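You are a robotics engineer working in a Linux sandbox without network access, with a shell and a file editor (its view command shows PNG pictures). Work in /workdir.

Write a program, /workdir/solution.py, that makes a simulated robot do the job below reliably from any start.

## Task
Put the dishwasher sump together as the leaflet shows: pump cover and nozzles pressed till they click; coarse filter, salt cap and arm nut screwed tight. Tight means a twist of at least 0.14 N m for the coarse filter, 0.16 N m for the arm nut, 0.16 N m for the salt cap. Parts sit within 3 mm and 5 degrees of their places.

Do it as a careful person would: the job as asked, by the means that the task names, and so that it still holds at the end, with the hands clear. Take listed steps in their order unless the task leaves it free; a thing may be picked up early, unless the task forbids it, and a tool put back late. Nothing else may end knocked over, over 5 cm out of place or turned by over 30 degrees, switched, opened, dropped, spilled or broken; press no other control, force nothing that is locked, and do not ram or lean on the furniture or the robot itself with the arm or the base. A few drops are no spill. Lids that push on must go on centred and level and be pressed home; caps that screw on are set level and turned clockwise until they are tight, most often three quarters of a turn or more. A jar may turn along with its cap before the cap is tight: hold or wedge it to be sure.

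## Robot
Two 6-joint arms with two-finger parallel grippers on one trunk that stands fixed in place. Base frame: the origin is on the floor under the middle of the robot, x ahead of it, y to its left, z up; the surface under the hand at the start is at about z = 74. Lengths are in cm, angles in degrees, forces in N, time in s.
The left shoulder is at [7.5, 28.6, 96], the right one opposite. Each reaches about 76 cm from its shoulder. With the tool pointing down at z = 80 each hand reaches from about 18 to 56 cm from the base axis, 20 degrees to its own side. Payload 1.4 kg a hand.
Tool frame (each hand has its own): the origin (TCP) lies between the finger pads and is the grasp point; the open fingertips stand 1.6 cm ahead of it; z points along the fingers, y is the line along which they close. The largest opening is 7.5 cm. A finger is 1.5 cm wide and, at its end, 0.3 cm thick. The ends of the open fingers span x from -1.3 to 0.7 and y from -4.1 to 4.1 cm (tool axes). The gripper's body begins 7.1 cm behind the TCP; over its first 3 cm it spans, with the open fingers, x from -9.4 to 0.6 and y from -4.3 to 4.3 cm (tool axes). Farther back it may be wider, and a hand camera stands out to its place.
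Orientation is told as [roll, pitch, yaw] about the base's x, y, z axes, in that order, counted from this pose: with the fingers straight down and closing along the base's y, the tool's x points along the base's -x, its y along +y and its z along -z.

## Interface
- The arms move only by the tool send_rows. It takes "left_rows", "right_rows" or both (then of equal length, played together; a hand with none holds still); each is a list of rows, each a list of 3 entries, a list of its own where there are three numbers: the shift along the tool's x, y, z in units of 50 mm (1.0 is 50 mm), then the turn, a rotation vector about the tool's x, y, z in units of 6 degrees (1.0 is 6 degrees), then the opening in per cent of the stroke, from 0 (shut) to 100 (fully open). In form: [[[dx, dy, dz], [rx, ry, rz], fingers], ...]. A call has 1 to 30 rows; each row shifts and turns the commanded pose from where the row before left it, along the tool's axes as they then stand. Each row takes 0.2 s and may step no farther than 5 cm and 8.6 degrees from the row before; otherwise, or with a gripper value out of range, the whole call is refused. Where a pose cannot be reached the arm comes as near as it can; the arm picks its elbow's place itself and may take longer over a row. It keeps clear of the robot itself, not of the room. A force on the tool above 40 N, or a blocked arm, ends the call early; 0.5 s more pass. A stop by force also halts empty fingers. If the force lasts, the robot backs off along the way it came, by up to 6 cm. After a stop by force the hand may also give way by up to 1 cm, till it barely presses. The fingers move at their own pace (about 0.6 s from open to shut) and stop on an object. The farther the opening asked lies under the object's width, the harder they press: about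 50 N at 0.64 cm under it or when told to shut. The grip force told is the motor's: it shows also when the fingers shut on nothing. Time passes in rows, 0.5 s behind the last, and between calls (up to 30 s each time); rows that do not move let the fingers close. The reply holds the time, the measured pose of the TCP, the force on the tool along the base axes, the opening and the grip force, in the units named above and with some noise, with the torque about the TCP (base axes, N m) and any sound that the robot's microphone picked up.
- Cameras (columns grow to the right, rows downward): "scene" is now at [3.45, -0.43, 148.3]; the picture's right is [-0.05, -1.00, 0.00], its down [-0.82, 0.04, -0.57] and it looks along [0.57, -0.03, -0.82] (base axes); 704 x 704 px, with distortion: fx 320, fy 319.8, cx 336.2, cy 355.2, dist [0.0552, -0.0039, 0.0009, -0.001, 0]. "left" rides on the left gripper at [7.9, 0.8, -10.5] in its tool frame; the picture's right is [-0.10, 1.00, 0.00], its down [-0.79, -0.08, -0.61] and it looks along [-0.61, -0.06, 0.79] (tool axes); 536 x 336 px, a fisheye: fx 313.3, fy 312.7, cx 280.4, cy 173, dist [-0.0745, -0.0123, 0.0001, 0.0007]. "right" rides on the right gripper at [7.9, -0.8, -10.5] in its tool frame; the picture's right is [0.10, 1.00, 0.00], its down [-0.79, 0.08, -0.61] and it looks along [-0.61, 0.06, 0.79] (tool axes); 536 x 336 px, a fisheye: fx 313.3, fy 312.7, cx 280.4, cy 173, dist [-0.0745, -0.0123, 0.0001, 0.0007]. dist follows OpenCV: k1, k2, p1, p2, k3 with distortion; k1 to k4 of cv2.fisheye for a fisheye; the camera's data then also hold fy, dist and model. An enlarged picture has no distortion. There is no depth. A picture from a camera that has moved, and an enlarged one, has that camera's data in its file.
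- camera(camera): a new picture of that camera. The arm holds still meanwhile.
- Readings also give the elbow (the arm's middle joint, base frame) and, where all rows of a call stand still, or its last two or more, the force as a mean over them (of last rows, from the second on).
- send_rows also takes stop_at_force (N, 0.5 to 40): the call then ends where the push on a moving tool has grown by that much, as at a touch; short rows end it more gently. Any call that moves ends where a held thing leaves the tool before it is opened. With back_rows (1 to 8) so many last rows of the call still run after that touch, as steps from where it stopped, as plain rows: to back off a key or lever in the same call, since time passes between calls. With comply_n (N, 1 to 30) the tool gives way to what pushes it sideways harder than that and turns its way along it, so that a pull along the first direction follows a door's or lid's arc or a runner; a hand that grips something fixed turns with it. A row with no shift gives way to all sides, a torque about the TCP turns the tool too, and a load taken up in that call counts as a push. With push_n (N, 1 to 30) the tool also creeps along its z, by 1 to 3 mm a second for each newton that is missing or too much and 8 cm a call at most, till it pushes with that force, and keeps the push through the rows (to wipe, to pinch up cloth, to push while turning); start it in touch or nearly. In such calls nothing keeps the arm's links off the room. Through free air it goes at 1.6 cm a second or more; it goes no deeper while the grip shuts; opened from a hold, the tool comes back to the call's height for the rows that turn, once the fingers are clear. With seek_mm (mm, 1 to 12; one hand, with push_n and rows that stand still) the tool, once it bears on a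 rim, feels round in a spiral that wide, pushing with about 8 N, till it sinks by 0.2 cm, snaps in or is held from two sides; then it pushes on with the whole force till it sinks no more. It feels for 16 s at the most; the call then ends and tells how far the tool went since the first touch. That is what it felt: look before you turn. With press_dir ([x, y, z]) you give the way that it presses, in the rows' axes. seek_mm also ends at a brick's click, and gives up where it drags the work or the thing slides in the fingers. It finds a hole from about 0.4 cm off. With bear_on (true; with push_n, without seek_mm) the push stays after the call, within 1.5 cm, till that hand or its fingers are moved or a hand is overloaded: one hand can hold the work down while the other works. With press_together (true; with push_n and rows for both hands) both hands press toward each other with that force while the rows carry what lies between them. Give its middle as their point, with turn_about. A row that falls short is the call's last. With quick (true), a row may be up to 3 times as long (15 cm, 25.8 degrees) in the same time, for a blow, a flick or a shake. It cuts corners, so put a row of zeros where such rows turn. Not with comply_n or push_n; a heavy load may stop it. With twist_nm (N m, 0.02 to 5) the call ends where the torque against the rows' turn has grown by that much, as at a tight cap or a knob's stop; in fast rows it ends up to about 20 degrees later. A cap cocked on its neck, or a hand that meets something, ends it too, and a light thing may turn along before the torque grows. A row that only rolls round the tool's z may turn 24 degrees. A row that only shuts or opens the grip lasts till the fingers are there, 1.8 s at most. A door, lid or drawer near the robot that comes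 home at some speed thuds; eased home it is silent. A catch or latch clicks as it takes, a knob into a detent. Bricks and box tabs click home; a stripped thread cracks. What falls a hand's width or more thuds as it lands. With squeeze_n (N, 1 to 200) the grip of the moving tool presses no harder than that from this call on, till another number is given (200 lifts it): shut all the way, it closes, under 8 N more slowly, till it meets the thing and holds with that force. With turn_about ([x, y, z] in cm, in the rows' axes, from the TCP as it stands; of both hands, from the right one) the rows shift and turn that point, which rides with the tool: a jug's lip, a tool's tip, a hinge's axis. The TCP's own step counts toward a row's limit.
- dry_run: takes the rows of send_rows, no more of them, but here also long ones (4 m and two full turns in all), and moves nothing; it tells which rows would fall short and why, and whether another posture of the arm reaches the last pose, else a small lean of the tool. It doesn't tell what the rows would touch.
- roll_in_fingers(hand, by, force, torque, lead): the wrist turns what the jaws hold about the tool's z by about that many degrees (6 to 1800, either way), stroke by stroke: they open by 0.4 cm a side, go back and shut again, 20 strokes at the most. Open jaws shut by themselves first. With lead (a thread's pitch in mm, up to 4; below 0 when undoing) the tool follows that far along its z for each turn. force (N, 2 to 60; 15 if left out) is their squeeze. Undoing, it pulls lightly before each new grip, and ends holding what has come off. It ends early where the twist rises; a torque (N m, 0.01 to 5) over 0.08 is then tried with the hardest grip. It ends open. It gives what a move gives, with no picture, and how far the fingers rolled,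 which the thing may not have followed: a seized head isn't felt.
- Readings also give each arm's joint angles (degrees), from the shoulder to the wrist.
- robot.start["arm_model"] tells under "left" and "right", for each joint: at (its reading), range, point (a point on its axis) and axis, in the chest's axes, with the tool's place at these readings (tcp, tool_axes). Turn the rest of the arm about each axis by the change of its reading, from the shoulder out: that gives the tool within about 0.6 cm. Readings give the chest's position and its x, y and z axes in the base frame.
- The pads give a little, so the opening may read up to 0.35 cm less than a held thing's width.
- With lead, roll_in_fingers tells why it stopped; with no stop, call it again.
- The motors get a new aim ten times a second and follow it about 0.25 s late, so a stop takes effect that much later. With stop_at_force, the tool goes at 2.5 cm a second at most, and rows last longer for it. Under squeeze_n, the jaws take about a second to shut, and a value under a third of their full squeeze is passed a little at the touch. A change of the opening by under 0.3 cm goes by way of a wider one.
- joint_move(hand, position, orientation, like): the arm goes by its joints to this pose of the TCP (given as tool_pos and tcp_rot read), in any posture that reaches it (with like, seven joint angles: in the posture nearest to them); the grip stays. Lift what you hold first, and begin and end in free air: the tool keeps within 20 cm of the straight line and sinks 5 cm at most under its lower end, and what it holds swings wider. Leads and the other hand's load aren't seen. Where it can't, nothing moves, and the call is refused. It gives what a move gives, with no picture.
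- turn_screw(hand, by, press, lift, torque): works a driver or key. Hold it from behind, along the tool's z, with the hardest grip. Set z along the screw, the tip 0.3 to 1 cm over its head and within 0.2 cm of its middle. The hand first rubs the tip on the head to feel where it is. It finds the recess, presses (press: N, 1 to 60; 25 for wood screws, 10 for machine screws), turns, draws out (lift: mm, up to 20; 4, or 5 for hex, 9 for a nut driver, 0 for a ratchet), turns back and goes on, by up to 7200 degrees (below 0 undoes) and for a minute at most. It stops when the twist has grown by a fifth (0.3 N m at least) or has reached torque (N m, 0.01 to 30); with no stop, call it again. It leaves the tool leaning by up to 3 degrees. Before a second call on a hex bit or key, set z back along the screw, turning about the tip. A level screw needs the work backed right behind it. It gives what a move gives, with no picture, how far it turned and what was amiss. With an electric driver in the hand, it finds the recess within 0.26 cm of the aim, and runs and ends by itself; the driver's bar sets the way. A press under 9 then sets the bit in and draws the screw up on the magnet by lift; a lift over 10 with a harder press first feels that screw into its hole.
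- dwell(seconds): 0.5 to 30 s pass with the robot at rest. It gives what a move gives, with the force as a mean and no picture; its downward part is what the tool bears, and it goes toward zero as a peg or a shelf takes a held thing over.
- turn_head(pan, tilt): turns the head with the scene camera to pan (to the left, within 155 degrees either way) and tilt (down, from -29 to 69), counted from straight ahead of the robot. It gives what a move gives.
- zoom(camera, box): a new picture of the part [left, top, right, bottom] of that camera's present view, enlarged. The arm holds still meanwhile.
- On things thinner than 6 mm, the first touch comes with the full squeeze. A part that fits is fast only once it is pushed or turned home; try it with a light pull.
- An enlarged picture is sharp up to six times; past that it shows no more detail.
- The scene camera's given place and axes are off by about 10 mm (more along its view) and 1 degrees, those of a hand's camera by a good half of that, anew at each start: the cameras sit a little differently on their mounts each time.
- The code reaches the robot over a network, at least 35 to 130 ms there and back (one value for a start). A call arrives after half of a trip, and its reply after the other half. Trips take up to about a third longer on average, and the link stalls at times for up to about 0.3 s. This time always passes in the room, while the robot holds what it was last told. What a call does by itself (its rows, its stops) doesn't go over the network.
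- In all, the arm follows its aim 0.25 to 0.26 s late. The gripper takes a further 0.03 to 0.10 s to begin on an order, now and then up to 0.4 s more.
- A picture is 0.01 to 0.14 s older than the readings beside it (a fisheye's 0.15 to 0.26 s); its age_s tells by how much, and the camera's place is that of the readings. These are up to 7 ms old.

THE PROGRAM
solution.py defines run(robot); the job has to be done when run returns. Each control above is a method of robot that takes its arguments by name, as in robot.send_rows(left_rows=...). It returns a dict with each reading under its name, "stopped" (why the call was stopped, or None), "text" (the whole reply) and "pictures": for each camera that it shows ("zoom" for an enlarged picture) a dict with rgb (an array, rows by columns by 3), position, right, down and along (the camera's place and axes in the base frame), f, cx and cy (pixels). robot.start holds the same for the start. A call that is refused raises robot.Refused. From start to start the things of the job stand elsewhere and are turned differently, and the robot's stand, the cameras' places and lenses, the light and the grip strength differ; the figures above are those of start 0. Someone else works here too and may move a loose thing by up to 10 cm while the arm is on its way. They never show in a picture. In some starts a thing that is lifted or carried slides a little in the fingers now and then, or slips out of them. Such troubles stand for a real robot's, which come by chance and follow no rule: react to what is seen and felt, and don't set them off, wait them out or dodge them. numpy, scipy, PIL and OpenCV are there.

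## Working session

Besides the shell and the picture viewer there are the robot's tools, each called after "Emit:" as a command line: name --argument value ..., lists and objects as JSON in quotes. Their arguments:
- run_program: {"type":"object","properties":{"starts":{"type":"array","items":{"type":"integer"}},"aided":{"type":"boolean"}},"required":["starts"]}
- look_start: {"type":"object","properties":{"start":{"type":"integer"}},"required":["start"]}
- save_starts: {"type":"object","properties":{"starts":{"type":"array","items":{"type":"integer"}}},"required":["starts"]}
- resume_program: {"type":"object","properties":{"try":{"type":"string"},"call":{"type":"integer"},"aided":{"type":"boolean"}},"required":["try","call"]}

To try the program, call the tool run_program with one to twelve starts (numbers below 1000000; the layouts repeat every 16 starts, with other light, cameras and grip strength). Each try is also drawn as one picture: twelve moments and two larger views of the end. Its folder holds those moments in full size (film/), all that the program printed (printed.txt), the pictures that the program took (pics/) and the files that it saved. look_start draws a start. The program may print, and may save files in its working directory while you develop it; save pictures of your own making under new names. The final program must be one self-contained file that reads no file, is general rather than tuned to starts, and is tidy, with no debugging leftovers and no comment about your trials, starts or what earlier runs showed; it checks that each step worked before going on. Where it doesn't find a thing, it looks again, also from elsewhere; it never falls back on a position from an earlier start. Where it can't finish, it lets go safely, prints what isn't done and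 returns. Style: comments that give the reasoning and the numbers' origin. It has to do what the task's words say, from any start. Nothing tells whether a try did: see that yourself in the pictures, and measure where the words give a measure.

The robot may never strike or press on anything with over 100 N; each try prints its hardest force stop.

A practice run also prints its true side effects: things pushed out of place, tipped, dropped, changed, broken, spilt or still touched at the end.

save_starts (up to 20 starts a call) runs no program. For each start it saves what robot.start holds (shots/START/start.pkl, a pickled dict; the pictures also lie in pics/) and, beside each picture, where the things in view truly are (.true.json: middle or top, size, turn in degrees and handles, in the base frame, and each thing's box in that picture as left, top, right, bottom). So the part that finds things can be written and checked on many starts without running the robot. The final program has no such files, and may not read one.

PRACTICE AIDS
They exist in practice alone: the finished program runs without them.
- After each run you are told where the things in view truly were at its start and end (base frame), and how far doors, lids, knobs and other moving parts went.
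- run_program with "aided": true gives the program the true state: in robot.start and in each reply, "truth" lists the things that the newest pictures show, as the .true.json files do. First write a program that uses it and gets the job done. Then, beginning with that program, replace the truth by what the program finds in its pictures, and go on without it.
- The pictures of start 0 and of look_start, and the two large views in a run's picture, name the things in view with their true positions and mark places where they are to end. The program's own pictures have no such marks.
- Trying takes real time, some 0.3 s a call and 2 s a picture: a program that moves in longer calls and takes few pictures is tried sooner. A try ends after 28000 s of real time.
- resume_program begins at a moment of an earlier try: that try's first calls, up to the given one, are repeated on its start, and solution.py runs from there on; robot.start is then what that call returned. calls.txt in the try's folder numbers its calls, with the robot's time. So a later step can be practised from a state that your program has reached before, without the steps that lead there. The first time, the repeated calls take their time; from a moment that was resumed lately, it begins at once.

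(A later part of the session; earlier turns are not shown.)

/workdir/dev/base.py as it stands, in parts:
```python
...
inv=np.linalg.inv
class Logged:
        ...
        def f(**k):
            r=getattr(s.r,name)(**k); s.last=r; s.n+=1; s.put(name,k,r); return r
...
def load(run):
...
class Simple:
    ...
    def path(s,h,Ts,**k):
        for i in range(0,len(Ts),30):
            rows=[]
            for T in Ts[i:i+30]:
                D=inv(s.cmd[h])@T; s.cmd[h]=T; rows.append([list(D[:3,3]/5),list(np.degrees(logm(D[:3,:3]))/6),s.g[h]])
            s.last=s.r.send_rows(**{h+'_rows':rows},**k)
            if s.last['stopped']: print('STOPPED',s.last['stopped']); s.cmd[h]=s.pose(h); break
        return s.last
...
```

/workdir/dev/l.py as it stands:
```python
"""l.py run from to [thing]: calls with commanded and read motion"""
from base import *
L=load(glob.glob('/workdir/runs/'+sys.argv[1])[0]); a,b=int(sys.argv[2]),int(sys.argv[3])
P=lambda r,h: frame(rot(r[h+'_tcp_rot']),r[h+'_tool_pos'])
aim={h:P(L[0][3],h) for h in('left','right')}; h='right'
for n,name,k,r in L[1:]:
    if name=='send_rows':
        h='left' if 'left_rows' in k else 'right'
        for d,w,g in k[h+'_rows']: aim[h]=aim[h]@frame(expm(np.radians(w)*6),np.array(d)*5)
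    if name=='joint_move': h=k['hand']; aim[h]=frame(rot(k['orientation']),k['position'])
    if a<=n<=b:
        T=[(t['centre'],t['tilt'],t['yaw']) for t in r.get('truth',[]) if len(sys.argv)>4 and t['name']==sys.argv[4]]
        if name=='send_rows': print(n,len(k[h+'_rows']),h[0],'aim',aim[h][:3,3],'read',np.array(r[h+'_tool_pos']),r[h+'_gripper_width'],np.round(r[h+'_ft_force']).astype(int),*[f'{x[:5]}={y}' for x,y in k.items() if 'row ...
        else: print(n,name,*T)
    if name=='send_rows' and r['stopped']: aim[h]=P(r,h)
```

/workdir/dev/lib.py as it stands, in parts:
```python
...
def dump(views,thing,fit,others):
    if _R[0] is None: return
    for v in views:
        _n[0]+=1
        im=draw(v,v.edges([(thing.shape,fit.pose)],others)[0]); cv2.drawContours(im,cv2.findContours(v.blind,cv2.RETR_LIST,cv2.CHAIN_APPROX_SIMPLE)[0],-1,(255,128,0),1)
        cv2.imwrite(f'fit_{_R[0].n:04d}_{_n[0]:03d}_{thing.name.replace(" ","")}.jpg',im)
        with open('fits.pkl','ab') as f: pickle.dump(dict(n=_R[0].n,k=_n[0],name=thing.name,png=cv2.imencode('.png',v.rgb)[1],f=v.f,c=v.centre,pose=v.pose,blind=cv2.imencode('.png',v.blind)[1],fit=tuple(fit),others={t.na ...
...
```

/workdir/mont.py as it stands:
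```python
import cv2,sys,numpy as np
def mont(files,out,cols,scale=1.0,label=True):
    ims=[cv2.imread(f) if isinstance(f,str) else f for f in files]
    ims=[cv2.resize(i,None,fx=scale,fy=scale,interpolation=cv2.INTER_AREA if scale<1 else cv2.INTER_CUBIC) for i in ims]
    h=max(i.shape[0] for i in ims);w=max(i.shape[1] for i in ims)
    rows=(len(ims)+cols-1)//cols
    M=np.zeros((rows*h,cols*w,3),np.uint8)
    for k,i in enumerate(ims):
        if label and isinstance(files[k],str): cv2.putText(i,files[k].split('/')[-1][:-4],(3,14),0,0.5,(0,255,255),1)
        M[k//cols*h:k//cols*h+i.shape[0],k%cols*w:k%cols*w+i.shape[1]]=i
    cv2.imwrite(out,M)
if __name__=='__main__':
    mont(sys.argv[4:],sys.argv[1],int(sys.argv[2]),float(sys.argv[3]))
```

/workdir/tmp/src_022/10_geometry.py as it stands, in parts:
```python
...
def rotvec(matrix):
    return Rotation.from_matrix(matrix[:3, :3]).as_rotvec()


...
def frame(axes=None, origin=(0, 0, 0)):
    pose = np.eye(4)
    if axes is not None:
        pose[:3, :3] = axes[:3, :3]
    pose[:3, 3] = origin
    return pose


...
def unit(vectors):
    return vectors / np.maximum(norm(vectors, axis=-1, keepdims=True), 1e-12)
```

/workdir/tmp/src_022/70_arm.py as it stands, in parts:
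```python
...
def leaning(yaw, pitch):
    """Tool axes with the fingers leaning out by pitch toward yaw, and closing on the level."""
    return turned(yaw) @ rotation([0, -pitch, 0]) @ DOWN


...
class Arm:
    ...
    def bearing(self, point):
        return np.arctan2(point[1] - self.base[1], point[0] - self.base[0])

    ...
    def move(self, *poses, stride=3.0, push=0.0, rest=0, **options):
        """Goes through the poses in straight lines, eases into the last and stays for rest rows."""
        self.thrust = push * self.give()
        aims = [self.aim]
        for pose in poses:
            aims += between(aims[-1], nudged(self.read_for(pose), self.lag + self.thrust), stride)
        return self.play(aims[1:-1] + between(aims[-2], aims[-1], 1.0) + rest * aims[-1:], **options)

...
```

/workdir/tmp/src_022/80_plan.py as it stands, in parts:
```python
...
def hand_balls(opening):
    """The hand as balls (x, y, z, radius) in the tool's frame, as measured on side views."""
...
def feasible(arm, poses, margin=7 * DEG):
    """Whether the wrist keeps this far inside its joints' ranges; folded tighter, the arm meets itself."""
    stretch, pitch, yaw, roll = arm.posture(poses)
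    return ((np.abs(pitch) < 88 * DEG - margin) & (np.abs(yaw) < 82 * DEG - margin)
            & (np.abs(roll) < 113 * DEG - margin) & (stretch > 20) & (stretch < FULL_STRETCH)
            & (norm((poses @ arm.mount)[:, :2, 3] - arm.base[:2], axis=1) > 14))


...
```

```bash
cd /workdir && for r in runs/028_start*; do echo == $r; grep -E "DROPPED|FOUND|MISHAP" $r/notes.txt | cut -c1-170 | awk 'NR<=34'; done
```

```text
== runs/028_start0
DROPPED 36 valve ball [([42.0, -39.1, 76.2], 44)]
FOUND valve ball [ 42.99 -41.21  76.05] 0.0 [([42.0, -39.1, 76.2], [74.7, 77.7], 44, -23.0)]
DROPPED 66 valve ball [([46.7, 4.4, 76.1], 125)]
FOUND valve ball [48.26  2.45 75.8 ] 0.0 [([46.7, 4.4, 76.1], [74.8, 77.4], 125, -110.0)]
MISHAP the valve ball is not where it was 85
MISHAP the valve ball is not where it was 92
FOUND valve ball [48.27  2.45 75.85] 0.0 [([46.7, 4.4, 76.1], [74.8, 77.4], 125, -110.0)]
MISHAP the right arm fell short: stopped in row 8 (right hand): the force on the tool passed its limit at 40 N (the readings are from after the stop); the commanded pose 
MISHAP no hand can get at the valve ball 118
MISHAP no hand can get at the valve ball 120
MISHAP no hand can get at the valve ball 122
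MISHAP no hand can get at the valve ball 124
MISHAP no hand can get at the valve ball 126
DROPPED 147 pump impeller [([53.2, -5.1, 76.2], 180)]
FOUND pump impeller [54.54 -7.26 76.23] 179.897 [([53.2, -5.1, 76.2], [75.2, 77.2], 180, -60.0)]
MISHAP the pump impeller is not where it was 163
FOUND pump impeller [54.53 -7.26 76.25] 179.911 [([53.2, -5.1, 76.2], [75.2, 77.2], 180, -60.0)]
MISHAP the pump impeller is not where it was 179
FOUND pump impeller [54.53 -7.28 76.26] 179.937 [([53.2, -5.1, 76.2], [75.2, 77.2], 180, -60.0)]
MISHAP the pump impeller is not where it was 197
FOUND pump impeller [54.54 -7.25 76.33] 179.858 [([53.2, -5.1, 76.2], [75.2, 77.2], 180, -60.0)]
MISHAP the pump impeller is not where it was 213
FOUND pump impeller [54.53 -7.27 76.23] 179.904 [([53.2, -5.1, 76.2], [75.2, 77.2], 180, -60.0)]
MISHAP the pump impeller is not where it was 231
FOUND pump impeller [54.52 -7.27 76.25] 179.92 [([53.2, -5.1, 76.2], [75.2, 77.2], 180, -60.0)]
MISHAP the pump impeller is not where it was 249
FOUND pump impeller [54.53 -7.27 76.24] 179.895 [([53.2, -5.1, 76.2], [75.2, 77.2], 180, -60.0)]
MISHAP the pump impeller is not where it was 267
FOUND pump impeller [54.52 -7.28 76.23] 179.937 [([53.2, -5.1, 76.2], [75.2, 77.2], 180, -60.0)]
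MISHAP the pump impeller is not where it was 285
== runs/028_start1
DROPPED 33 pump cover [([51.2, 1.8, 77.5], 0)]
FOUND pump cover [49.46  3.45 76.68] 0.0 [([51.2, 1.8, 77.5], [75.9, 79.0], 0, -85.0)]
DROPPED 63 pump cover [([49.1, 1.9, 77.5], 17)]
FOUND pump cover [47.4   3.54 77.44] 17.189 [([49.1, 1.9, 77.5], [75.2, 79.9], 17, -92.0)]
DROPPED 92 pump cover [([49.6, 1.2, 77.6], 18)]
FOUND pump cover [47.89  2.87 77.5 ] 18.051 [([49.6, 1.2, 77.6], [74.9, 80.3], 18, -100.0)]
DROPPED 148 flat sieve [([38.4, 18.8, 76.0], 0)]
FOUND flat sieve [ 66.06 -10.15  75.  ] 23.864 [([38.4, 18.8, 76.0], [75.4, 76.6], 0, -83.0)]
MISHAP no hand can get at the flat sieve 161
FOUND flat sieve [35.96 20.18 75.96] 0.0 [([38.4, 18.8, 76.0], [75.4, 76.6], 0, -83.0)]
== runs/028_start2
DROPPED 82 fine filter [([52.1, 14.2, 76.7], 86)]
FOUND fine filter [50.94 17.64 76.73] 84.746 [([52.1, 14.2, 76.7], [73.7, 79.7], 86, -103.0)]
DROPPED 143 fine filter [([37.6, -1.4, 77.0], 0)]
FOUND fine filter [37.04  1.78 76.87] 0.0 [([37.6, -1.4, 77.0], [74.0, 80.0], 0, 145.0)]
DROPPED 176 fine filter [([33.1, -7.3, 76.7], 86)]
FOUND fine filter [32.73 -4.29 76.71] 86.154 [([33.1, -7.3, 76.7], [73.7, 79.7], 86, 145.0)]
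DROPPED 258 coarse filter [([54.4, 25.1, 76.2], 83)]
FOUND coarse filter [53.18 28.25 76.2 ] 83.325 [([54.4, 25.1, 76.2], [72.7, 79.6], 83, -170.0)]
DROPPED 308 coarse filter [([42.8, 10.9, 76.1], 83)]
FOUND coarse filter [42.3  14.38 76.24] 82.86 [([42.8, 10.9, 76.1], [72.4, 79.9], 83, 14.0)]
== runs/028_start3
DROPPED 79 coarse filter [([50.4, 2.2, 83.0], 0)]
FOUND coarse filter [48.7   0.98 83.05] 0.0 [([50.4, 2.2, 83.0], [79.4, 86.7], 0, -94.0)]
DROPPED 108 coarse filter [([48.5, -4.5, 80.3], 0)]
FOUND coarse filter [46.79 -5.72 80.59] 0.0 [([48.5, -4.5, 80.3], [76.6, 83.9], 0, -106.0)]
DROPPED 142 coarse filter [([48.5, -4.5, 80.3], 0)]
FOUND coarse filter [46.75 -5.69 80.63] 0.0 [([48.5, -4.5, 80.3], [76.6, 83.9], 0, -114.0)]
DROPPED 218 salt cap [([49.7, -32.7, 74.9], 0)]
FOUND salt cap [ 47.55 -33.74  74.92] 0.0 [([49.7, -32.7, 74.9], [74.0, 75.8], 0, -81.0)]
DROPPED 248 salt cap [([46.2, -27.0, 74.9], 180)]
MISHAP the salt cap is not to be found 356
MISHAP the salt cap is not to be found 465
MISHAP the salt cap is not to be found 572
MISHAP the salt cap is not to be found 681
MISHAP the salt cap is not to be found 788
MISHAP the salt cap is not to be found 893
MISHAP the salt cap is not to be found 1002
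MISHAP the salt cap is not to be found 1109
== runs/028_start4
DROPPED 86 nozzle arm [([58.2, -28.6, 75.0], 0)]
FOUND nozzle arm [ 58.66 -30.34  75.2 ] 0.0 [([58.2, -28.6, 75.0], [74.0, 76.0], 0, -90.0)]
DROPPED 113 nozzle arm [([62.9, -28.1, 75.0], 180)]
FOUND nozzle arm [ 63.24 -29.77  75.06] 178.114 [([62.9, -28.1, 75.0], [74.0, 76.0], 180, -130.0)]
MISHAP the right arm fell short: out of reach 135
FOUND nozzle arm [29.13  0.82 75.06] 179.107 [([29.1, 2.0, 75.0], [74.0, 76.0], 180, -128.0)]
MISHAP the right arm fell short: out of reach 173
FOUND nozzle arm [29.23  0.87 75.05] 179.514 [([29.0, 2.0, 75.0], [74.0, 76.0], 180, -126.0)]
MISHAP the right arm fell short: out of reach 212
FOUND nozzle arm [28.54  0.83 75.06] 178.865 [([28.6, 2.0, 75.0], [74.0, 76.0], 180, -127.0)]
MISHAP the right arm fell short: out of reach 251
FOUND nozzle arm [28.71  0.84 75.05] 178.911 [([28.8, 2.0, 75.0], [74.0, 76.0], 180, -128.0)]
MISHAP the right arm fell short: out of reach 290
FOUND nozzle arm [28.81  0.82 75.05] 179.092 [([28.7, 2.0, 75.0], [74.0, 76.0], 180, -128.0)]
MISHAP the right arm fell short: out of reach 329
FOUND nozzle arm [28.81  0.92 75.03] 179.129 [([28.8, 2.1, 75.0], [74.0, 76.0], 180, -128.0)]
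MISHAP the right arm fell short: out of reach 368
FOUND nozzle arm [28.73  0.9  75.02] 178.99 [([28.7, 2.1, 75.0], [74.0, 76.0], 180, -128.0)]
MISHAP the right arm fell short: out of reach 407
== runs/028_start5
DROPPED 87 green nozzle 1 [([36.9, -35.9, 76.3], 0)]
FOUND green nozzle 1 [ 36.32 -36.5   76.21] 0.0 [([36.9, -35.9, 76.3], [75.3, 77.3], 0, -55.0)]
DROPPED 117 green nozzle 1 [([41.4, -25.5, 74.8], 90)]
FOUND green nozzle 1 [ 40.45 -26.07  74.72] 89.997 [([41.4, -25.5, 74.8], [73.9, 75.6], 90, -30.0)]
DROPPED 171 green nozzle 1 [([26.0, -6.0, 74.8], 90)]
FOUND green nozzle 1 [25.52 -7.   74.72] 89.542 [([26.0, -6.0, 74.8], [73.7, 75.8], 90, -9.0)]
FOUND green nozzle 1 [29.71  0.46 74.76] 88.417 [([30.6, 1.0, 74.8], [73.7, 75.8], 90, 44.0)]
MISHAP the right arm fell short: out of reach 224
MISHAP the right arm fell short: out of reach 225
FOUND green nozzle 1 [28.71  1.24 74.75] 88.954 [([29.6, 1.8, 74.7], [73.7, 75.8], 90, 54.0)]
MISHAP the right arm fell short: out of reach 263
FOUND green nozzle 1 [28.69  1.07 74.77] 88.94 [([29.5, 1.6, 74.7], [73.9, 75.6], 90, 54.0)]
MISHAP the right arm fell short: out of reach 301
FOUND green nozzle 1 [28.71  1.24 74.73] 88.852 [([29.6, 1.7, 74.7], [73.9, 75.6], 90, 52.0)]
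MISHAP the right arm fell short: out of reach 339
FOUND green nozzle 1 [28.63  1.29 74.76] 88.844 [([29.5, 1.7, 74.7], [73.7, 75.8], 90, 54.0)]
MISHAP the right arm fell short: out of reach 377
FOUND green nozzle 1 [28.7   1.29 74.77] 88.739 [([29.6, 1.8, 74.7], [73.7, 75.8], 90, 53.0)]
MISHAP the right arm fell short: out of reach 415
FOUND green nozzle 1 [28.57  1.21 74.74] 89.019 [([29.5, 1.7, 74.7], [73.9, 75.6], 90, 53.0)]
MISHAP the right arm fell short: out of reach 453
== runs/028_start6
DROPPED 84 yellow nozzle 1 [([36.5, -24.8, 74.8], 90)]
FOUND yellow nozzle 1 [ 35.66 -25.71  74.75] 90.34 [([36.5, -24.8, 74.8], [73.7, 75.8], 90, -155.0)]
MISHAP no hand can get at the yellow nozzle 1 95
FOUND yellow nozzle 1 [ 35.69 -25.76  74.75] 90.24 [([36.5, -24.8, 74.8], [73.7, 75.8], 90, -155.0)]
MISHAP no hand can get at the yellow nozzle 1 107
FOUND yellow nozzle 1 [ 35.68 -25.75  74.72] 90.279 [([36.5, -24.8, 74.8], [73.7, 75.8], 90, -155.0)]
MISHAP no hand can get at the yellow nozzle 1 119
FOUND yellow nozzle 1 [ 35.58 -25.72  74.76] 90.43 [([36.5, -24.8, 74.8], [73.7, 75.8], 90, -155.0)]
MISHAP no hand can get at the yellow nozzle 1 131
FOUND yellow nozzle 1 [ 35.69 -25.74  74.73] 90.398 [([36.5, -24.8, 74.8], [73.7, 75.8], 90, -155.0)]
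MISHAP no hand can get at the yellow nozzle 1 143
FOUND yellow nozzle 1 [ 35.71 -25.71  74.75] 90.338 [([36.5, -24.8, 74.8], [73.7, 75.8], 90, -155.0)]
MISHAP no hand can get at the yellow nozzle 1 155
FOUND yellow nozzle 1 [ 35.72 -25.74  74.74] 90.366 [([36.5, -24.8, 74.8], [73.7, 75.8], 90, -155.0)]
MISHAP no hand can get at the yellow nozzle 1 167
FOUND yellow nozzle 1 [ 35.52 -25.7   74.74] 90.335 [([36.5, -24.8, 74.8], [73.7, 75.8], 90, -155.0)]
MISHAP no hand can get at the yellow nozzle 1 179
== runs/028_start7
DROPPED 86 arm nut [([38.3, -40.7, 76.0], 180)]
FOUND arm nut [ 38.17 -40.23  75.69] 0.0 [([38.3, -40.7, 76.0], [75.3, 76.8], 180, -130.0)]
DROPPED 119 arm nut [([38.8, -40.2, 76.0], 180)]
FOUND arm nut [ 38.5  -39.99  75.59] 0.0 [([38.8, -40.2, 76.0], [75.3, 76.8], 180, -130.0)]
DROPPED 149 arm nut [([46.1, -21.4, 79.9], 180)]
FOUND arm nut [ 45.92 -21.31  79.49] 0.0 [([46.1, -21.4, 79.9], [79.2, 80.7], 180, -95.0)]
DROPPED 206 nozzle arm [([61.5, -32.4, 75.0], 0)]
FOUND nozzle arm [ 61.46 -31.82  75.  ] 0.0 [([61.5, -32.4, 75.0], [74.0, 76.0], 0, -97.0)]
DROPPED 237 nozzle arm [([60.9, -32.3, 75.0], 0)]
FOUND nozzle arm [ 60.86 -31.52  75.02] 0.0 [([60.9, -32.3, 75.0], [74.0, 76.0], 0, -103.0)]
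```

View /workdir/tmp/a.jpg

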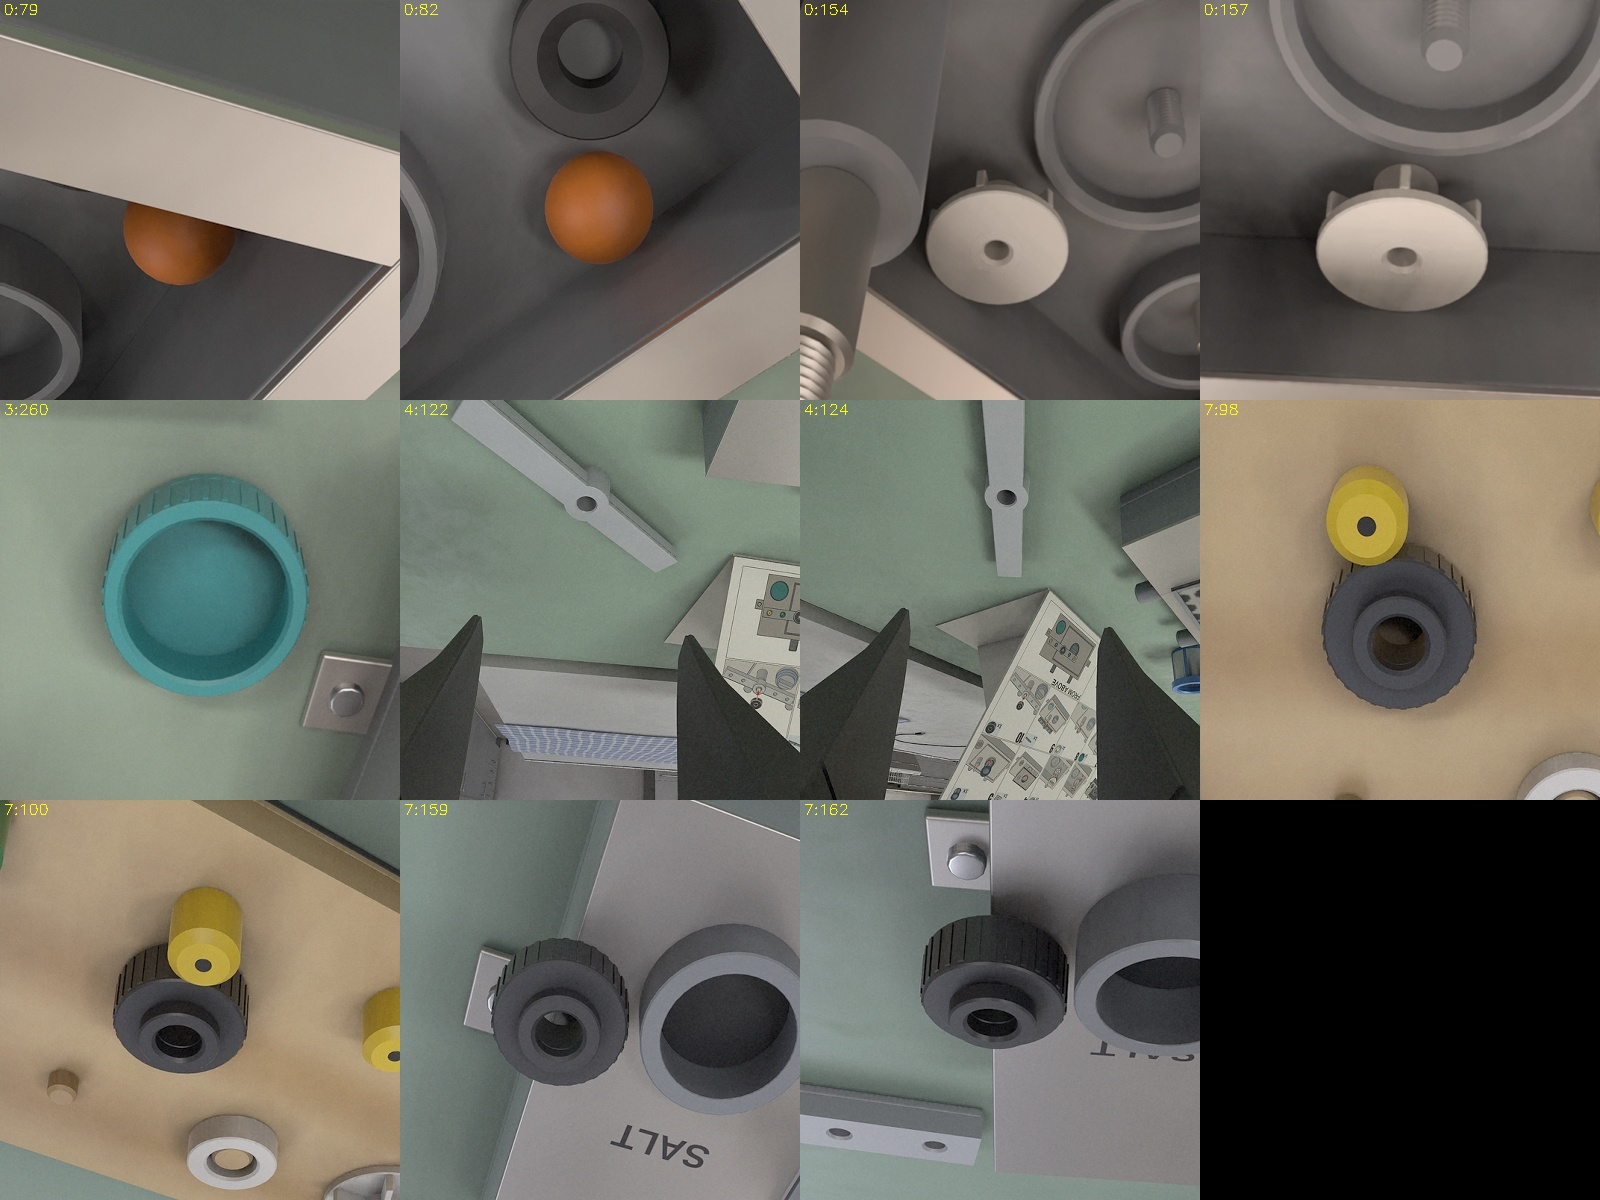

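```bash
cd /workdir && grep -n "" runs/028_start0/notes.txt | sed -n '/DROPPED 66/,/MISHAP no hand/p' | cut -c1-200 | head -50; grep -n "" runs/028_start0/notes.txt | sed -n '/DROPPED 147/,/was 179/p' | cut -c1-200; ls runs/028_start0 | grep -E "fit_0(08[3-9]|09[0-9]|10[0-9]|11|16[0-3])"
```

```text
41:DROPPED 66 valve ball [([46.7, 4.4, 76.1], 125)]
42:   clue 69 [48.62  2.29 75.96] 0.88[48.9  2.5 75.1]31 true [([46.7, 4.4, 76.1], 125)]
43:   clue 70 [48.49  1.97 75.97] 0.90[48.8  2.5 75.2]31 true [([46.7, 4.4, 76.1], 125)]
44:  sight sump 0.881 1148 [-1.41  2.41 -0.46  0.36  1.51  1.15]
45:  sight sump 0.906 1194 [ 0.01  0.04 -0.04  0.1  -0.   -0.11]
46:  sight sump 0.871 862 [-0.13  0.42 -0.16  0.43  0.48  0.25]
47:   hand 79 [48.27  2.45 76.09] 0.83[48.4  2.5 76. ]31 0.82[48.4  2.5 76. ]51 true [([46.7, 4.4, 76.1], 125)]
48:  sight sump 0.884 657 [-0.33 -0.15  0.25 -0.63  0.05  0.02]
49:   hand 82 [48.27  2.45 76.09] 0.88[48.3  2.4 76.1]51 0.88[48.3  2.4 76.1]31 true [([46.7, 4.4, 76.1], 125)]
50:FOUND valve ball [48.26  2.45 75.8 ] 0.0 [([46.7, 4.4, 76.1], [74.8, 77.4], 125, -110.0)]
51:options [(np.float64(45.7), 'valve ball'), (np.float64(38.3), 'valve ball')]
52:PICK valve ball left 35.305 3.0 [48.26  2.45 74.9 ]
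53:  sight valve ball 0.989 23 [-0.19 -0.09  0.35 -0.04  0.09  0.01]
54:MISHAP the valve ball is not where it was 85
55:options [(np.float64(47.7), 'valve ball'), (np.float64(40.3), 'valve ball')]
56:PICK valve ball left 37.305 3.0 [48.26  2.45 74.9 ]
57:  sight valve ball 0.987 21 [-0.18 -0.02  0.31 -0.01  0.06  0.01]
58:MISHAP the valve ball is not where it was 92
59:   clue 97 [48.62  2.29 75.96] 0.88[48.8  2.5 75.2]31 true [([46.7, 4.4, 76.1], 125)]
60:   clue 98 [48.49  1.97 75.97] 0.89[48.8  2.5 75.2]31 true [([46.7, 4.4, 76.1], 125)]
61:  sight sump 0.87 881 [-0.03 -0.01  0.02  0.06 -0.07 -0.09]
62:   hand 102 [48.3   2.46 76.04] 0.82[48.3  2.4 76.1]31 0.82[48.3  2.4 76.1]42 true [([46.7, 4.4, 76.1], 125)]
63:  sight sump 0.849 700 [-0.05 -0.08  0.11 -0.07  0.15  0.1 ]
64:   hand 105 [48.3   2.46 76.04] 0.88[48.3  2.4 76. ]42 0.88[48.3  2.4 76. ]31 true [([46.7, 4.4, 76.1], 125)]
65:FOUND valve ball [48.27  2.45 75.85] 0.0 [([46.7, 4.4, 76.1], [74.8, 77.4], 125, -110.0)]
66:options [(np.float64(42.4), 'valve ball'), (np.float64(15.2), 'valve ball')]
67:PICK valve ball right 12.247 45.0 [48.27  2.45 74.95]
68:  sight valve ball 0.856 65 [-0.64  0.43  0.54  0.21  0.16  0.01]
69:  sight valve ball 0.967 49 [-0.08  0.12 -0.06  0.04  0.01 -0.  ]
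70:  !! ['stopped in row 8 (right hand): the force on the tool passed its limit at 40 N (the readings are from after the stop); the commanded pose is now the measured one']
71:MISHAP the right arm fell short: stopped in row 8 (right hand): the force on the tool passed its limit at 40 N (the readings are from after the stop); the commanded pose is now the measured one 112
72:options [(inf, 'valve ball'), (inf, 'flat sieve'), (inf, 'fine filter')]
73:MISHAP no hand can get at the valve ball 118
88:DROPPED 147 pump impeller [([53.2, -5.1, 76.2], 180)]
89:   clue 150 [55.35 -7.3  75.97] 0.83[54.8 -7.3 75.8]179 0.81[54.9 -7.3 75.7]179 0.80[54.9 -7.3 75.7]179 true [([53.2, -5.1, 76.2], 180)]
90:   clue 151 [55.35 -7.52 75.97] 0.84[54.8 -7.3 75.8]179 0.81[55.1 -7.3 75.4]179 0.78[55.7 -7.3 76.4]110 true [([53.2, -5.1, 76.2], 180)]
91:  sight sump 0.812 920 [-0.05  0.24 -0.05  0.27 -0.14  0.09]
92:   hand 154 [54.47 -7.23 76.29] 0.85[54.5 -7.3 76.2]179 0.81[54.5 -7.3 76.2]179 0.81[54.5 -7.3 76.2]179 true [([53.2, -5.1, 76.2], 180)]
93:  sight sump 0.817 926 [ 0.06  0.09  0.02  0.18 -0.2  -0.09]
94:   hand 157 [54.47 -7.23 76.29] 0.83[54.5 -7.3 76.2]179 0.81[54.5 -7.3 76.2]179 0.81[54.5 -7.3 76.2]179 true [([53.2, -5.1, 76.2], 180)]
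95:FOUND pump impeller [54.54 -7.26 76.23] 179.897 [([53.2, -5.1, 76.2], [75.2, 77.2], 180, -60.0)]
96:options [(inf, 'pump impeller'), (np.float64(27.4), 'pump impeller'), (np.float64(29.3), 'pump impeller')]
97:PICK pump impeller left 27.39 54.018 [54.54 -7.26 77.23]
98:  sight pump impeller 0.878 205 [ 0.27 -0.19 -0.29 -0.23 -0.63  0.  ]
99:  sight pump impeller 0.0 0 [0. 0. 0. 0. 0. 0.]
100:MISHAP the pump impeller is not where it was 163
101:   clue 168 [55.35 -7.3  75.97] 0.83[54.8 -7.3 75.8]179 0.80[55.  -7.3 75.5]178 0.78[55.7 -7.3 76.4]110 true [([53.2, -5.1, 76.2], 180)]
102:   clue 169 [55.35 -7.52 75.97] 0.85[54.8 -7.3 75.8]179 0.81[55.1 -7.3 75.4]179 0.79[55.7 -7.3 76.3]110 true [([53.2, -5.1, 76.2], 180)]
103:  sight sump 0.811 919 [-0.08 -0.07 -0.02 -0.05  0.13  0.01]
104:   hand 172 [54.45 -7.23 76.31] 0.85[54.6 -7.2 76.2]179 0.82[54.6 -7.2 76.2]179 0.81[54.6 -7.2 76.2]179 true [([53.2, -5.1, 76.2], 180)]
105:  sight sump 0.819 929 [ 0.04 -0.04 -0.02 -0.    0.04 -0.04]
106:   hand 175 [54.45 -7.23 76.31] 0.84[54.5 -7.3 76.2]179 0.82[54.5 -7.3 76.2]179 0.82[54.5 -7.3 76.2]179 true [([53.2, -5.1, 76.2], 180)]
107:FOUND pump impeller [54.53 -7.26 76.25] 179.911 [([53.2, -5.1, 76.2], [75.2, 77.2], 180, -60.0)]
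108:options [(inf, 'pump impeller'), (np.float64(27.4), 'pump impeller'), (np.float64(28.9), 'pump impeller')]
109:PICK pump impeller left 27.438 57.016 [54.53 -7.26 77.25]
110:  sight pump impeller 0.0 0 [0. 0. 0. 0. 0. 0.]
111:MISHAP the pump impeller is not where it was 179
fit_0085_013_valveball.jpg
fit_0092_014_valveball.jpg
fit_0101_015_sump.jpg
fit_0104_016_sump.jpg
fit_0109_017_valveball.jpg
fit_0111_018_valveball.jpg
fit_0161_024_pumpimpeller.jpg
fit_0163_025_pumpimpeller.jpg
```

```bash
cd /workdir && grep -h "!!" runs/02[1-8]_start*/notes.txt | grep -iE "body|reach|meet" | cut -c1-330 | sort | uniq -c | sort -rn | head -20; cat dev/base.py
```

```text
      6   !! ["right hand out of reach, approached as far as the arm can: row 7 (row 7: the arm would meet the robot's body; short by 0.1 cm and 5.0 degrees)"]
      3   !! ["right hand out of reach, approached as far as the arm can: row 5 (row 5: the arm would meet the robot's body; short by 0.0 cm and 5.0 degrees)"]
      2   !! ["right hand out of reach, approached as far as the arm can: row 5 (row 5: the arm would meet the robot's body; short by 0.1 cm and 5.0 degrees)"]
      1   !! ["right hand out of reach, approached as far as the arm can: row 6 (row 6: the arm would meet the robot's body; short by 0.2 cm and 5.0 degrees)"]
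      1   !! ["right hand out of reach, approached as far as the arm can: row 5 (row 5: the arm would meet the robot's body; short by 0.1 cm and 4.0 degrees)"]
      1   !! ["right hand out of reach, approached as far as the arm can: row 30 (row 30: the arm would meet the robot's body; short by 1.9 cm and 0.0 degrees)"]
      1   !! ["right hand out of reach, approached as far as the arm can: row 11 (row 11: the arm would meet the robot's body; short by 0.1 cm and 5.0 degrees)"]
      1   !! ["right hand out of reach, approached as far as the arm can: row 1 (row 1: the arm would meet the robot's body; short by 0.4 cm and 0.0 degrees)"]
import cv2, numpy as np, time, os, sys, pickle, json, glob
from scipy.spatial.transform import Rotation as Rot
np.set_printoptions(precision=2,suppress=True,linewidth=170)
R0=np.diag([-1.,1,-1])
def rot(rpy): return Rot.from_euler('xyz',rpy,degrees=True).as_matrix()@R0
def expm(v): return cv2.Rodrigues(np.asarray(v,float))[0]
def logm(R): return Rot.from_matrix(R).as_rotvec()
def frame(R=None,p=(0,0,0)):
    T=np.eye(4)
    if R is not None: T[:3,:3]=R[:3,:3]
    T[:3,3]=p; return T
inv=np.linalg.inv
class Logged:
    """logs every call and reply (without rgb)"""
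    def __init__(s,robot):
        s.r=robot; s.start=robot.start; s.Refused=robot.Refused; s.f=open('log.pkl','wb'); s.n=0; s.put('start',{},robot.start)
    def put(s,name,k,r):
        r=dict(r); r['pictures']={c:{a:b for a,b in p.items() if a!='rgb'} for c,p in r.get('pictures',{}).items()}
        pickle.dump((s.n,name,k,r),s.f); s.f.flush()
    def __getattr__(s,name):
        def f(**k):
            r=getattr(s.r,name)(**k); s.last=r; s.n+=1; s.put(name,k,r); return r
        return f
def load(run):
    L=[]
    with open(run+'/log.pkl','rb') as f:
        while True:
            try: L.append(pickle.load(f))
            except EOFError: break
    files=sorted(glob.glob(run+'/pics/*.png'),key=lambda x:int(os.path.basename(x).split('_')[0]))
    n=sum(len(e[3]['pictures']) for e in L[1:])
    files=files[len(files)-n:]; i=0
    for e in L[1:]:
        for p in e[3]['pictures'].values():
            p['file']=files[i]; i+=1
    return L
class Kin:
    def __init__(s,start,h):
        m=start['arm_model'][h]; j=[0,1,3,4,5,6]; c=np.array(start['chest position'])
        s.at=np.radians(m['at'])[j]; s.rng=np.radians(m['range'])[j]; s.pt=np.array(m['point'])[j]+c
        s.ax=np.array(m['axis'])[j]; s.ax/=np.linalg.norm(s.ax,axis=1)[:,None]
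        u,_,v=np.linalg.svd(np.array(m['tool_axes']).T); s.T0=frame(u@v,np.array(m['tcp'])+c)
    def fk(s,q,jac=False):
        T=np.eye(4); A=[];P=[]
        for a,p,d in zip(s.ax,s.pt,q-s.at):
            A.append(T[:3,:3]@a); P.append(T[:3,:3]@p+T[:3,3]); R=expm(a*d); T=T@frame(R,p-R@p)
        T=T@s.T0
        if not jac: return T
        A=np.array(A); return T,np.vstack([np.cross(A,T[:3,3]-np.array(P)).T,A.T])
    def ik(s,G,q):
        q=np.array(q)
        for i in range(40):
            T,J=s.fk(q,True); e=np.r_[G[:3,3]-T[:3,3],20*logm(G[:3,:3]@T[:3,:3].T)]; J[3:]*=20
            if np.abs(e).max()<1e-4: break
            d=np.linalg.solve(J.T@J+0.05*np.eye(6),J.T@e); q=np.clip(q+d*min(1,0.4/np.abs(d).max()),*s.rng.T)
        return q,np.linalg.norm(e)
class Simple:
    def __init__(s,robot):
        s.r=Logged(robot); s.last=robot.start; s.kin={h:Kin(robot.start,h) for h in('left','right')}; s.cmd={h:s.pose(h) for h in s.kin}; s.g={h:100 for h in s.kin}
    def pose(s,h): return frame(rot(s.last[h+'_tcp_rot']),s.last[h+'_tool_pos'])
    def q(s,h): return np.radians(s.last[h+'_joint angles'])[[0,1,3,4,5,6]]
    def path(s,h,Ts,**k):
        for i in range(0,len(Ts),30):
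            rows=[]
            for T in Ts[i:i+30]:
                D=inv(s.cmd[h])@T; s.cmd[h]=T; rows.append([list(D[:3,3]/5),list(np.degrees(logm(D[:3,:3]))/6),s.g[h]])
            s.last=s.r.send_rows(**{h+'_rows':rows},**k)
            if s.last['stopped']: print('STOPPED',s.last['stopped']); s.cmd[h]=s.pose(h); break
        return s.last
    def go(s,h,G,step=2.5,**k):
        A=s.cmd[h]; rv=logm(A[:3,:3].T@G[:3,:3]); d=G[:3,3]-A[:3,3]
        n=int(max(np.linalg.norm(d)/step,np.degrees(np.linalg.norm(rv))/7))+1
        return s.path(h,[frame(A[:3,:3]@expm(rv*t),A[:3,3]+d*t) for t in np.arange(1,n+1)/n],**k)
def tool(h,p,tilt,roll):
    b=np.array([6,30 if h=='left' else -30]); az=np.arctan2(p[1]-b[1],p[0]-b[0])
    return frame(expm([0,0,az])@expm([0,-np.radians(tilt),0])@expm([0,0,np.radians(roll)])@R0,p)
```

```bash
cd /workdir && cat > dev/trunk.py <<'E'
import sys; sys.path.insert(0,'/workdir/dev')
from lib import *
def run(robot):
    arm=Arm(robot,'right'); left=Arm(robot,'left'); rng=np.random.default_rng(0); out=[]
    p=np.array([27,44,100.]); left.move(frame(leaning(left.bearing(p),20*DEG),p))
    p=np.array([42,-15,92.]); arm.move(frame(leaning(arm.bearing(p),30*DEG),p))
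    t=time.time()
    while len(out)<500 and time.time()-t<300:
        a=np.array([rng.uniform(30,48),rng.uniform(-25,20),rng.choice([76,79,83,88,94])])
        R=leaning(arm.bearing(a)+rng.uniform(-100,100)*DEG,rng.uniform(-6,72)*DEG)
        d=unit(np.array([10,rng.uniform(-12,12),a[2]])-a)
        P=np.array([frame(R,a+d*i) for i in range(29)]); ok=feasible(arm,P,2*DEG)
        n=len(P) if ok.all() else ok.argmin()
        if n<6: continue
        rows=[];A=arm.aim
        for B in P[:n]:
            s=inv(A)@B;A=B; rows.append([(s[:3,3]/5).tolist(),(rotvec(s)/6/DEG).tolist(),60])
        try: r=robot.dry_run(right_rows=rows)
        except robot.Refused as e: print(e); continue
        out.append((P[:n],r['text']))
    pickle.dump(out,open('dry.pkl','wb')); print(len(out)); print(*[o[1][:300] for o in out[:4]],sep='\n')
E
cp dev/trunk.py solution.py; cd dev; python l.py 028_start0 106 114 2>&1 | cut -c1-220
```

```text
106 28 l aim [25.01 45.74 99.93] read [ 25.01  45.69 100.03] 7.51 [-1  0  0]  
107 30 r aim [46.97  3.9  91.32] read [47.17  3.71 91.76] 4.79 [3 0 1]  
108 6 r aim [47.01  3.9  80.13] read [47.26  3.84 80.46] 4.79 [1 0 0]  
109 zoom
110 5 r aim [46.17  4.36 79.02] read [46.96  4.1  80.1 ] 4.79 [ 2 -3  6]  
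111 zoom
112 8 r aim [45.61  4.63 76.91] read [46.34  4.1  77.63] 2.79 [0 0 0] STOP 
113 3 r aim [46.33  4.08 81.63] read [46.2   3.96 81.1 ] 2.79 [-1  0 -1]  
114 joint_move
```

Emit:
run_program --starts '[0]' --aided true

```text
start 0: the program ran to its end; ended at 48 s after 502 calls; force stops 0; side effects: none; picture: runs/029_start0/film.png
truly, at the start (base frame, cm): pump impeller middle [50.5, -33.1, 76.3], turned -122.0 degrees; valve ball middle [42.4, -45.9, 76.0], turned -32.0 degrees; flat sieve middle [38.6, 21.3, 76.0], turned -75.0 degrees; fine filter middle [61.1, 14.2, 77.0], turned -69.0 degrees; thrust ring middle [47.6, -37.7, 75.7], turned -122.0 degrees; nozzle arm middle [61.9, -36.5, 75.0], turned -97.0 degrees; pump cover middle [54.2, 32.6, 75.5], turned -100.0 degrees; coarse filter middle [69.3, 22.9, 77.6], turned -91.0 degrees; arm nut middle [44.9, -42.1, 76.0], turned -122.0 degrees; yellow nozzle middle [39.8, -37.8, 75.6], turned -122.0 degrees; green nozzle middle [45.2, -29.4, 75.6], turned -122.0 degrees; green nozzle middle [37.2, -42.0, 75.6], turned -122.0 degrees; yellow nozzle middle [42.5, -33.6, 75.6], turned -122.0 degrees; salt cap middle [69.5, -41.3, 74.9], turned -96.0 degrees; sieve rest middle [38.3, 22.5, 74.7], turned -75.0 degrees; peg board middle [44.6, -37.8, 74.9], turned -122.0 degrees
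truly, at the end (base frame, cm): pump impeller middle [50.5, -33.1, 76.3], turned -122.0 degrees; valve ball middle [42.4, -45.9, 76.0], turned -32.0 degrees; flat sieve middle [38.6, 21.3, 76.0], turned -75.0 degrees; fine filter middle [61.1, 14.2, 77.0], turned -69.0 degrees; thrust ring middle [47.6, -37.7, 75.7], turned -122.0 degrees; nozzle arm middle [61.9, -36.5, 75.0], turned -97.0 degrees; pump cover middle [54.2, 32.6, 75.5], turned -100.0 degrees; coarse filter middle [69.3, 22.9, 77.6], turned -91.0 degrees; arm nut middle [44.9, -42.1, 76.0], turned -122.0 degrees; yellow nozzle middle [39.8, -37.8, 75.6], turned -122.0 degrees; green nozzle middle [45.2, -29.4, 75.6], turned -122.0 degrees; green nozzle middle [37.2, -42.0, 75.6], turned -122.0 degrees; yellow nozzle middle [42.5, -33.6, 75.6], turned -122.0 degrees; salt cap middle [69.5, -41.3, 74.9], turned -96.0 degrees; peg board middle [44.6, -37.8, 74.9], turned -122.0 degrees; marker ball middle [42.0, 55.0, 76.5], turned -90.0 degrees
500
right hand would fall short: row 12, 13, 14, 15, 16, 17, 18, 19, 20 (row 12: the arm would meet the robot's body; short by 0.4 cm and 0.0 degrees; no clear posture reaches the last pose from here)
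right hand would fall short: row 10, 11, 12, 13, 14, 15, 16, 17, 18, 19, 20, 21, 22, 23, 24, 25, 26, 27, 28, 29 (row 10: the arm would meet the robot's body; short by 0.9 cm and 0.0 degrees; no clear posture reaches the last pose from here)
right hand would fall short: row 23, 24, 25, 26, 27, 28, 29 (row 23: the arm would meet the robot's body; short by 0.4 cm and 0.0 degrees; no clear posture reaches the last pose from here)
right hand would fall short: row 13, 14, 15, 16, 17, 18, 19, 20, 21, 22, 23, 24, 25, 26, 27, 28, 29 (row 13: the arm would meet the robot's body; short by 0.5 cm and 0.0 degrees; no clear posture reaches the last pose from here)
```

```bash
cd /workdir && cat > tmp/t.py <<'E'
import sys; sys.path.insert(0,'/workdir/dev')
from lib import *
import re
from scipy.optimize import minimize
D=pickle.load(open('runs/029_start0/dry.pkl','rb'))
print(collections.Counter(re.sub(r'[\d.]+','',(re.findall(r'\(row \d+: ([^;]*)',t) or ['ok'])[0]) for _,t in D))
B=[];G=[]
for P,t in D:
    m=re.search(r'\(row (\d+): ([^;]*)',t)
    if not m: G+=list(P[-3:]); continue
    i=int(m[1])-1
    if i>0: G+=list(P[max(0,i-2):i])
    if 'body' in m[2] and i>0: B.append(P[i])
B=np.array(B);G=np.array(G); print(len(B),len(G))
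balls=hand_balls(4.5)
def pts(P): return balls[:, :3] @ P[:, :3, :3].transpose(0, 2, 1) + P[:, None, :3, 3]
w=B[:,:3,3]-16.7*B[:,:3,2]-4.4*B[:,:3,0]
w2=B[:,:3,3]-24*B[:,:3,2]-4.4*B[:,:3,0]
for i in np.argsort(w2[:,1])[::5]: print(B[i,:3,3].round(),w[i].round(),w2[i].round(),(pts(B[i:i+1])[0,:,0]-balls[:,3]).min().round())
pickle.dump((B,G),open('tmp/bg.pkl','wb'))
E
python tmp/t.py
```

```text
Counter({"the arm would meet the robot's body": 279, 'ok': 221})
277 1214
[22. -7. 76.] [ 26. -15.  91.] [ 28. -19.  96.] 16.0
[22. -3. 76.] [ 23. -10.  92.] [ 23. -15.  97.] 16.0
[ 21. -11.  83.] [ 21. -12. 100.] [ 21. -14. 107.] 14.0
[23. -3. 79.] [21. -9. 95.] [ 21. -14. 101.] 14.0
[21. -7. 83.] [ 21. -10. 100.] [ 22. -13. 107.] 15.0
[ 29. -12.  79.] [ 27. -12.  96.] [ 24. -12. 103.] 15.0
[30. -7. 83.] [23. -9. 99.] [ 19. -11. 104.] 12.0
[23.  1. 79.] [20. -6. 95.] [ 19. -11. 100.] 12.0
[ 22. -13.  79.] [ 22. -10.  96.] [ 22. -10. 103.] 16.0
[18. -8. 79.] [22. -9. 96.] [ 22.  -9. 103.] 7.0
[ 17. -10.  83.] [ 21.  -9. 100.] [ 21.  -9. 107.] 6.0
[ 26. -10.  76.] [24. -8. 93.] [ 25.  -9. 100.] 17.0
[20. -6. 83.] [ 18.  -7. 100.] [ 15.  -8. 107.] 6.0
[21. -4. 83.] [ 20.  -6. 100.] [ 19.  -8. 107.] 12.0
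[ 21. -12.  76.] [24. -8. 93.] [ 24.  -8. 100.] 13.0
[ 31. -12.  79.] [25. -9. 95.] [ 21.  -8. 101.] 14.0
[21.  0. 83.] [ 21.  -4. 100.] [ 21.  -7. 106.] 14.0
[27.  4. 79.] [16. -3. 90.] [11. -7. 94.] 4.0
[21. -5. 79.] [21. -5. 96.] [ 20.  -6. 103.] 10.0
[26. 10. 88.] [18. -0. 99.] [ 14.  -5. 103.] 7.0
[22. -3. 79.] [22. -3. 96.] [ 22.  -5. 103.] 16.0
[22.  1. 79.] [22. -2. 96.] [ 22.  -5. 103.] 16.0
[30. -8. 76.] [27. -6. 93.] [23. -5. 99.] 15.0
[21. -7. 83.] [ 22.  -4. 100.] [ 22.  -4. 107.] 15.0
[22. -7. 83.] [16. -5. 99.] [ 12.  -4. 105.] 5.0
[20. -1. 83.] [ 22.  -4. 100.] [ 22.  -3. 107.] 10.0
[23. 10. 79.] [21.  2. 94.] [19. -3. 99.] 12.0
[27. -2. 76.] [28. -2. 93.] [ 27.  -3. 100.] 15.0
[23.  8. 76.] [21.  2. 92.] [19. -3. 98.] 13.0
[19. -1. 83.] [ 15.  -1. 100.] [ 11.  -2. 106.] 4.0
[30.  5. 83.] [21.  1. 97.] [ 16.  -2. 102.] 10.0
[23. -2. 76.] [23. -0. 93.] [ 23.  -1. 100.] 16.0
[19. -4. 83.] [24. -1. 99.] [ 24.  -1. 107.] 9.0
[22.  8. 83.] [21.  3. 99.] [ 20.  -1. 106.] 14.0
[29.  7. 76.] [22.  2. 91.] [18. -1. 96.] 11.0
[30.  7. 79.] [17.  2. 88.] [10. -1. 91.] 4.0
[20. -3. 83.] [ 17.  -1. 100.] [ 14.   0. 107.] 5.0
[29. -9. 83.] [23. -3. 98.] [ 19.   0. 103.] 12.0
[22.  4. 79.] [23.  3. 96.] [ 23.   1. 103.] 16.0
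[24.  8. 76.] [25.  4. 93.] [27.  1. 99.] 17.0
[24.  1. 79.] [24.  2. 96.] [ 24.   1. 103.] 16.0
[21. -2. 83.] [ 17.  -0. 100.] [ 15.   2. 106.] 7.0
[26.  7. 76.] [24.  4. 93.] [21.  2. 99.] 14.0
[26.  2. 76.] [28.  3. 93.] [ 27.   2. 100.] 14.0
[23.  9. 79.] [21.  6. 96.] [ 19.   3. 102.] 12.0
[20.  8. 83.] [ 23.   6. 100.] [ 25.   3. 106.] 13.0
[22. 14. 79.] [24.  8. 95.] [ 26.   4. 101.] 16.0
[26.  1. 79.] [23.  4. 96.] [ 23.   4. 103.] 16.0
[21.  7. 83.] [ 21.   7. 100.] [ 21.   5. 107.] 14.0
[31.  2. 76.] [25.  4. 92.] [21.  5. 98.] 15.0
[23.  5. 76.] [23.  7. 93.] [ 23.   6. 100.] 16.0
[26.  3. 79.] [24.  7. 96.] [ 24.   6. 103.] 16.0
[25.  1. 79.] [23.  7. 95.] [ 23.   8. 102.] 16.0
[29.  5. 79.] [16.  8. 90.] [10.  9. 93.] 3.0
[ 4.  9. 94.] [ -1.  12. 110.] [ -1.  12. 118.] -8.0
[31. 10. 83.] [18. 14. 94.] [12. 16. 97.] 5.0
```

```bash
cd /workdir && cat > tmp/t2.py <<'E'
import sys; sys.path.insert(0,'/workdir/dev')
from lib import *
from scipy.optimize import least_squares
B,G=pickle.load(open('tmp/bg.pkl','rb'))
balls=hand_balls(4.5)
def pts(P): return balls[:, :3] @ P[:, :3, :3].transpose(0, 2, 1) + P[:, None, :3, 3]
pb,pg=pts(B),pts(G)
def box(p,X):
    out=np.stack([X[...,0]-p[0],np.abs(X[...,1])-p[1],X[...,2]-p[2]],-1)
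    return (norm(np.maximum(out,0),axis=-1)+np.minimum(out.max(-1),0)-balls[:,3]).min(1)-p[3]
def cyl(p,X):
    out=np.stack([np.hypot(X[...,0]-p[0],X[...,1])-p[1],X[...,2]-p[2]],-1)
    return (norm(np.maximum(out,0),axis=-1)+np.minimum(out.max(-1),0)-balls[:,3]).min(1)-p[3]
for f,p0 in((box,[14,10,85,1]),(cyl,[0,15,85,1]),(cyl,[0,1,75,18])):
    r=least_squares(lambda p:f(p,pb),p0,loss='cauchy'); d=f(r.x,pb); print(f.__name__,r.x,np.percentile(d,[0,5,25,50,75,95,99,100]),np.percentile(f(r.x,pg),[0,5,25]))
E
python tmp/t2.py
```

```text
box [ 63.78  61.37 134.21 -47.93] [-4.3  -2.44 -0.81  0.01  0.53  1.05  6.    6.13] [-3.56 -0.8   0.24]
cyl [-320.15 1036.67  786.9  -700.65] [-4.32 -2.36 -0.87  0.    0.54  1.02  6.04  6.16] [-3.53 -0.77  0.24]
cyl [-201.4   220.02   87.94   -2.41] [-4.4  -2.54 -0.84  0.04  0.57  1.03  6.76  6.88] [-3.7  -0.81  0.72]
```

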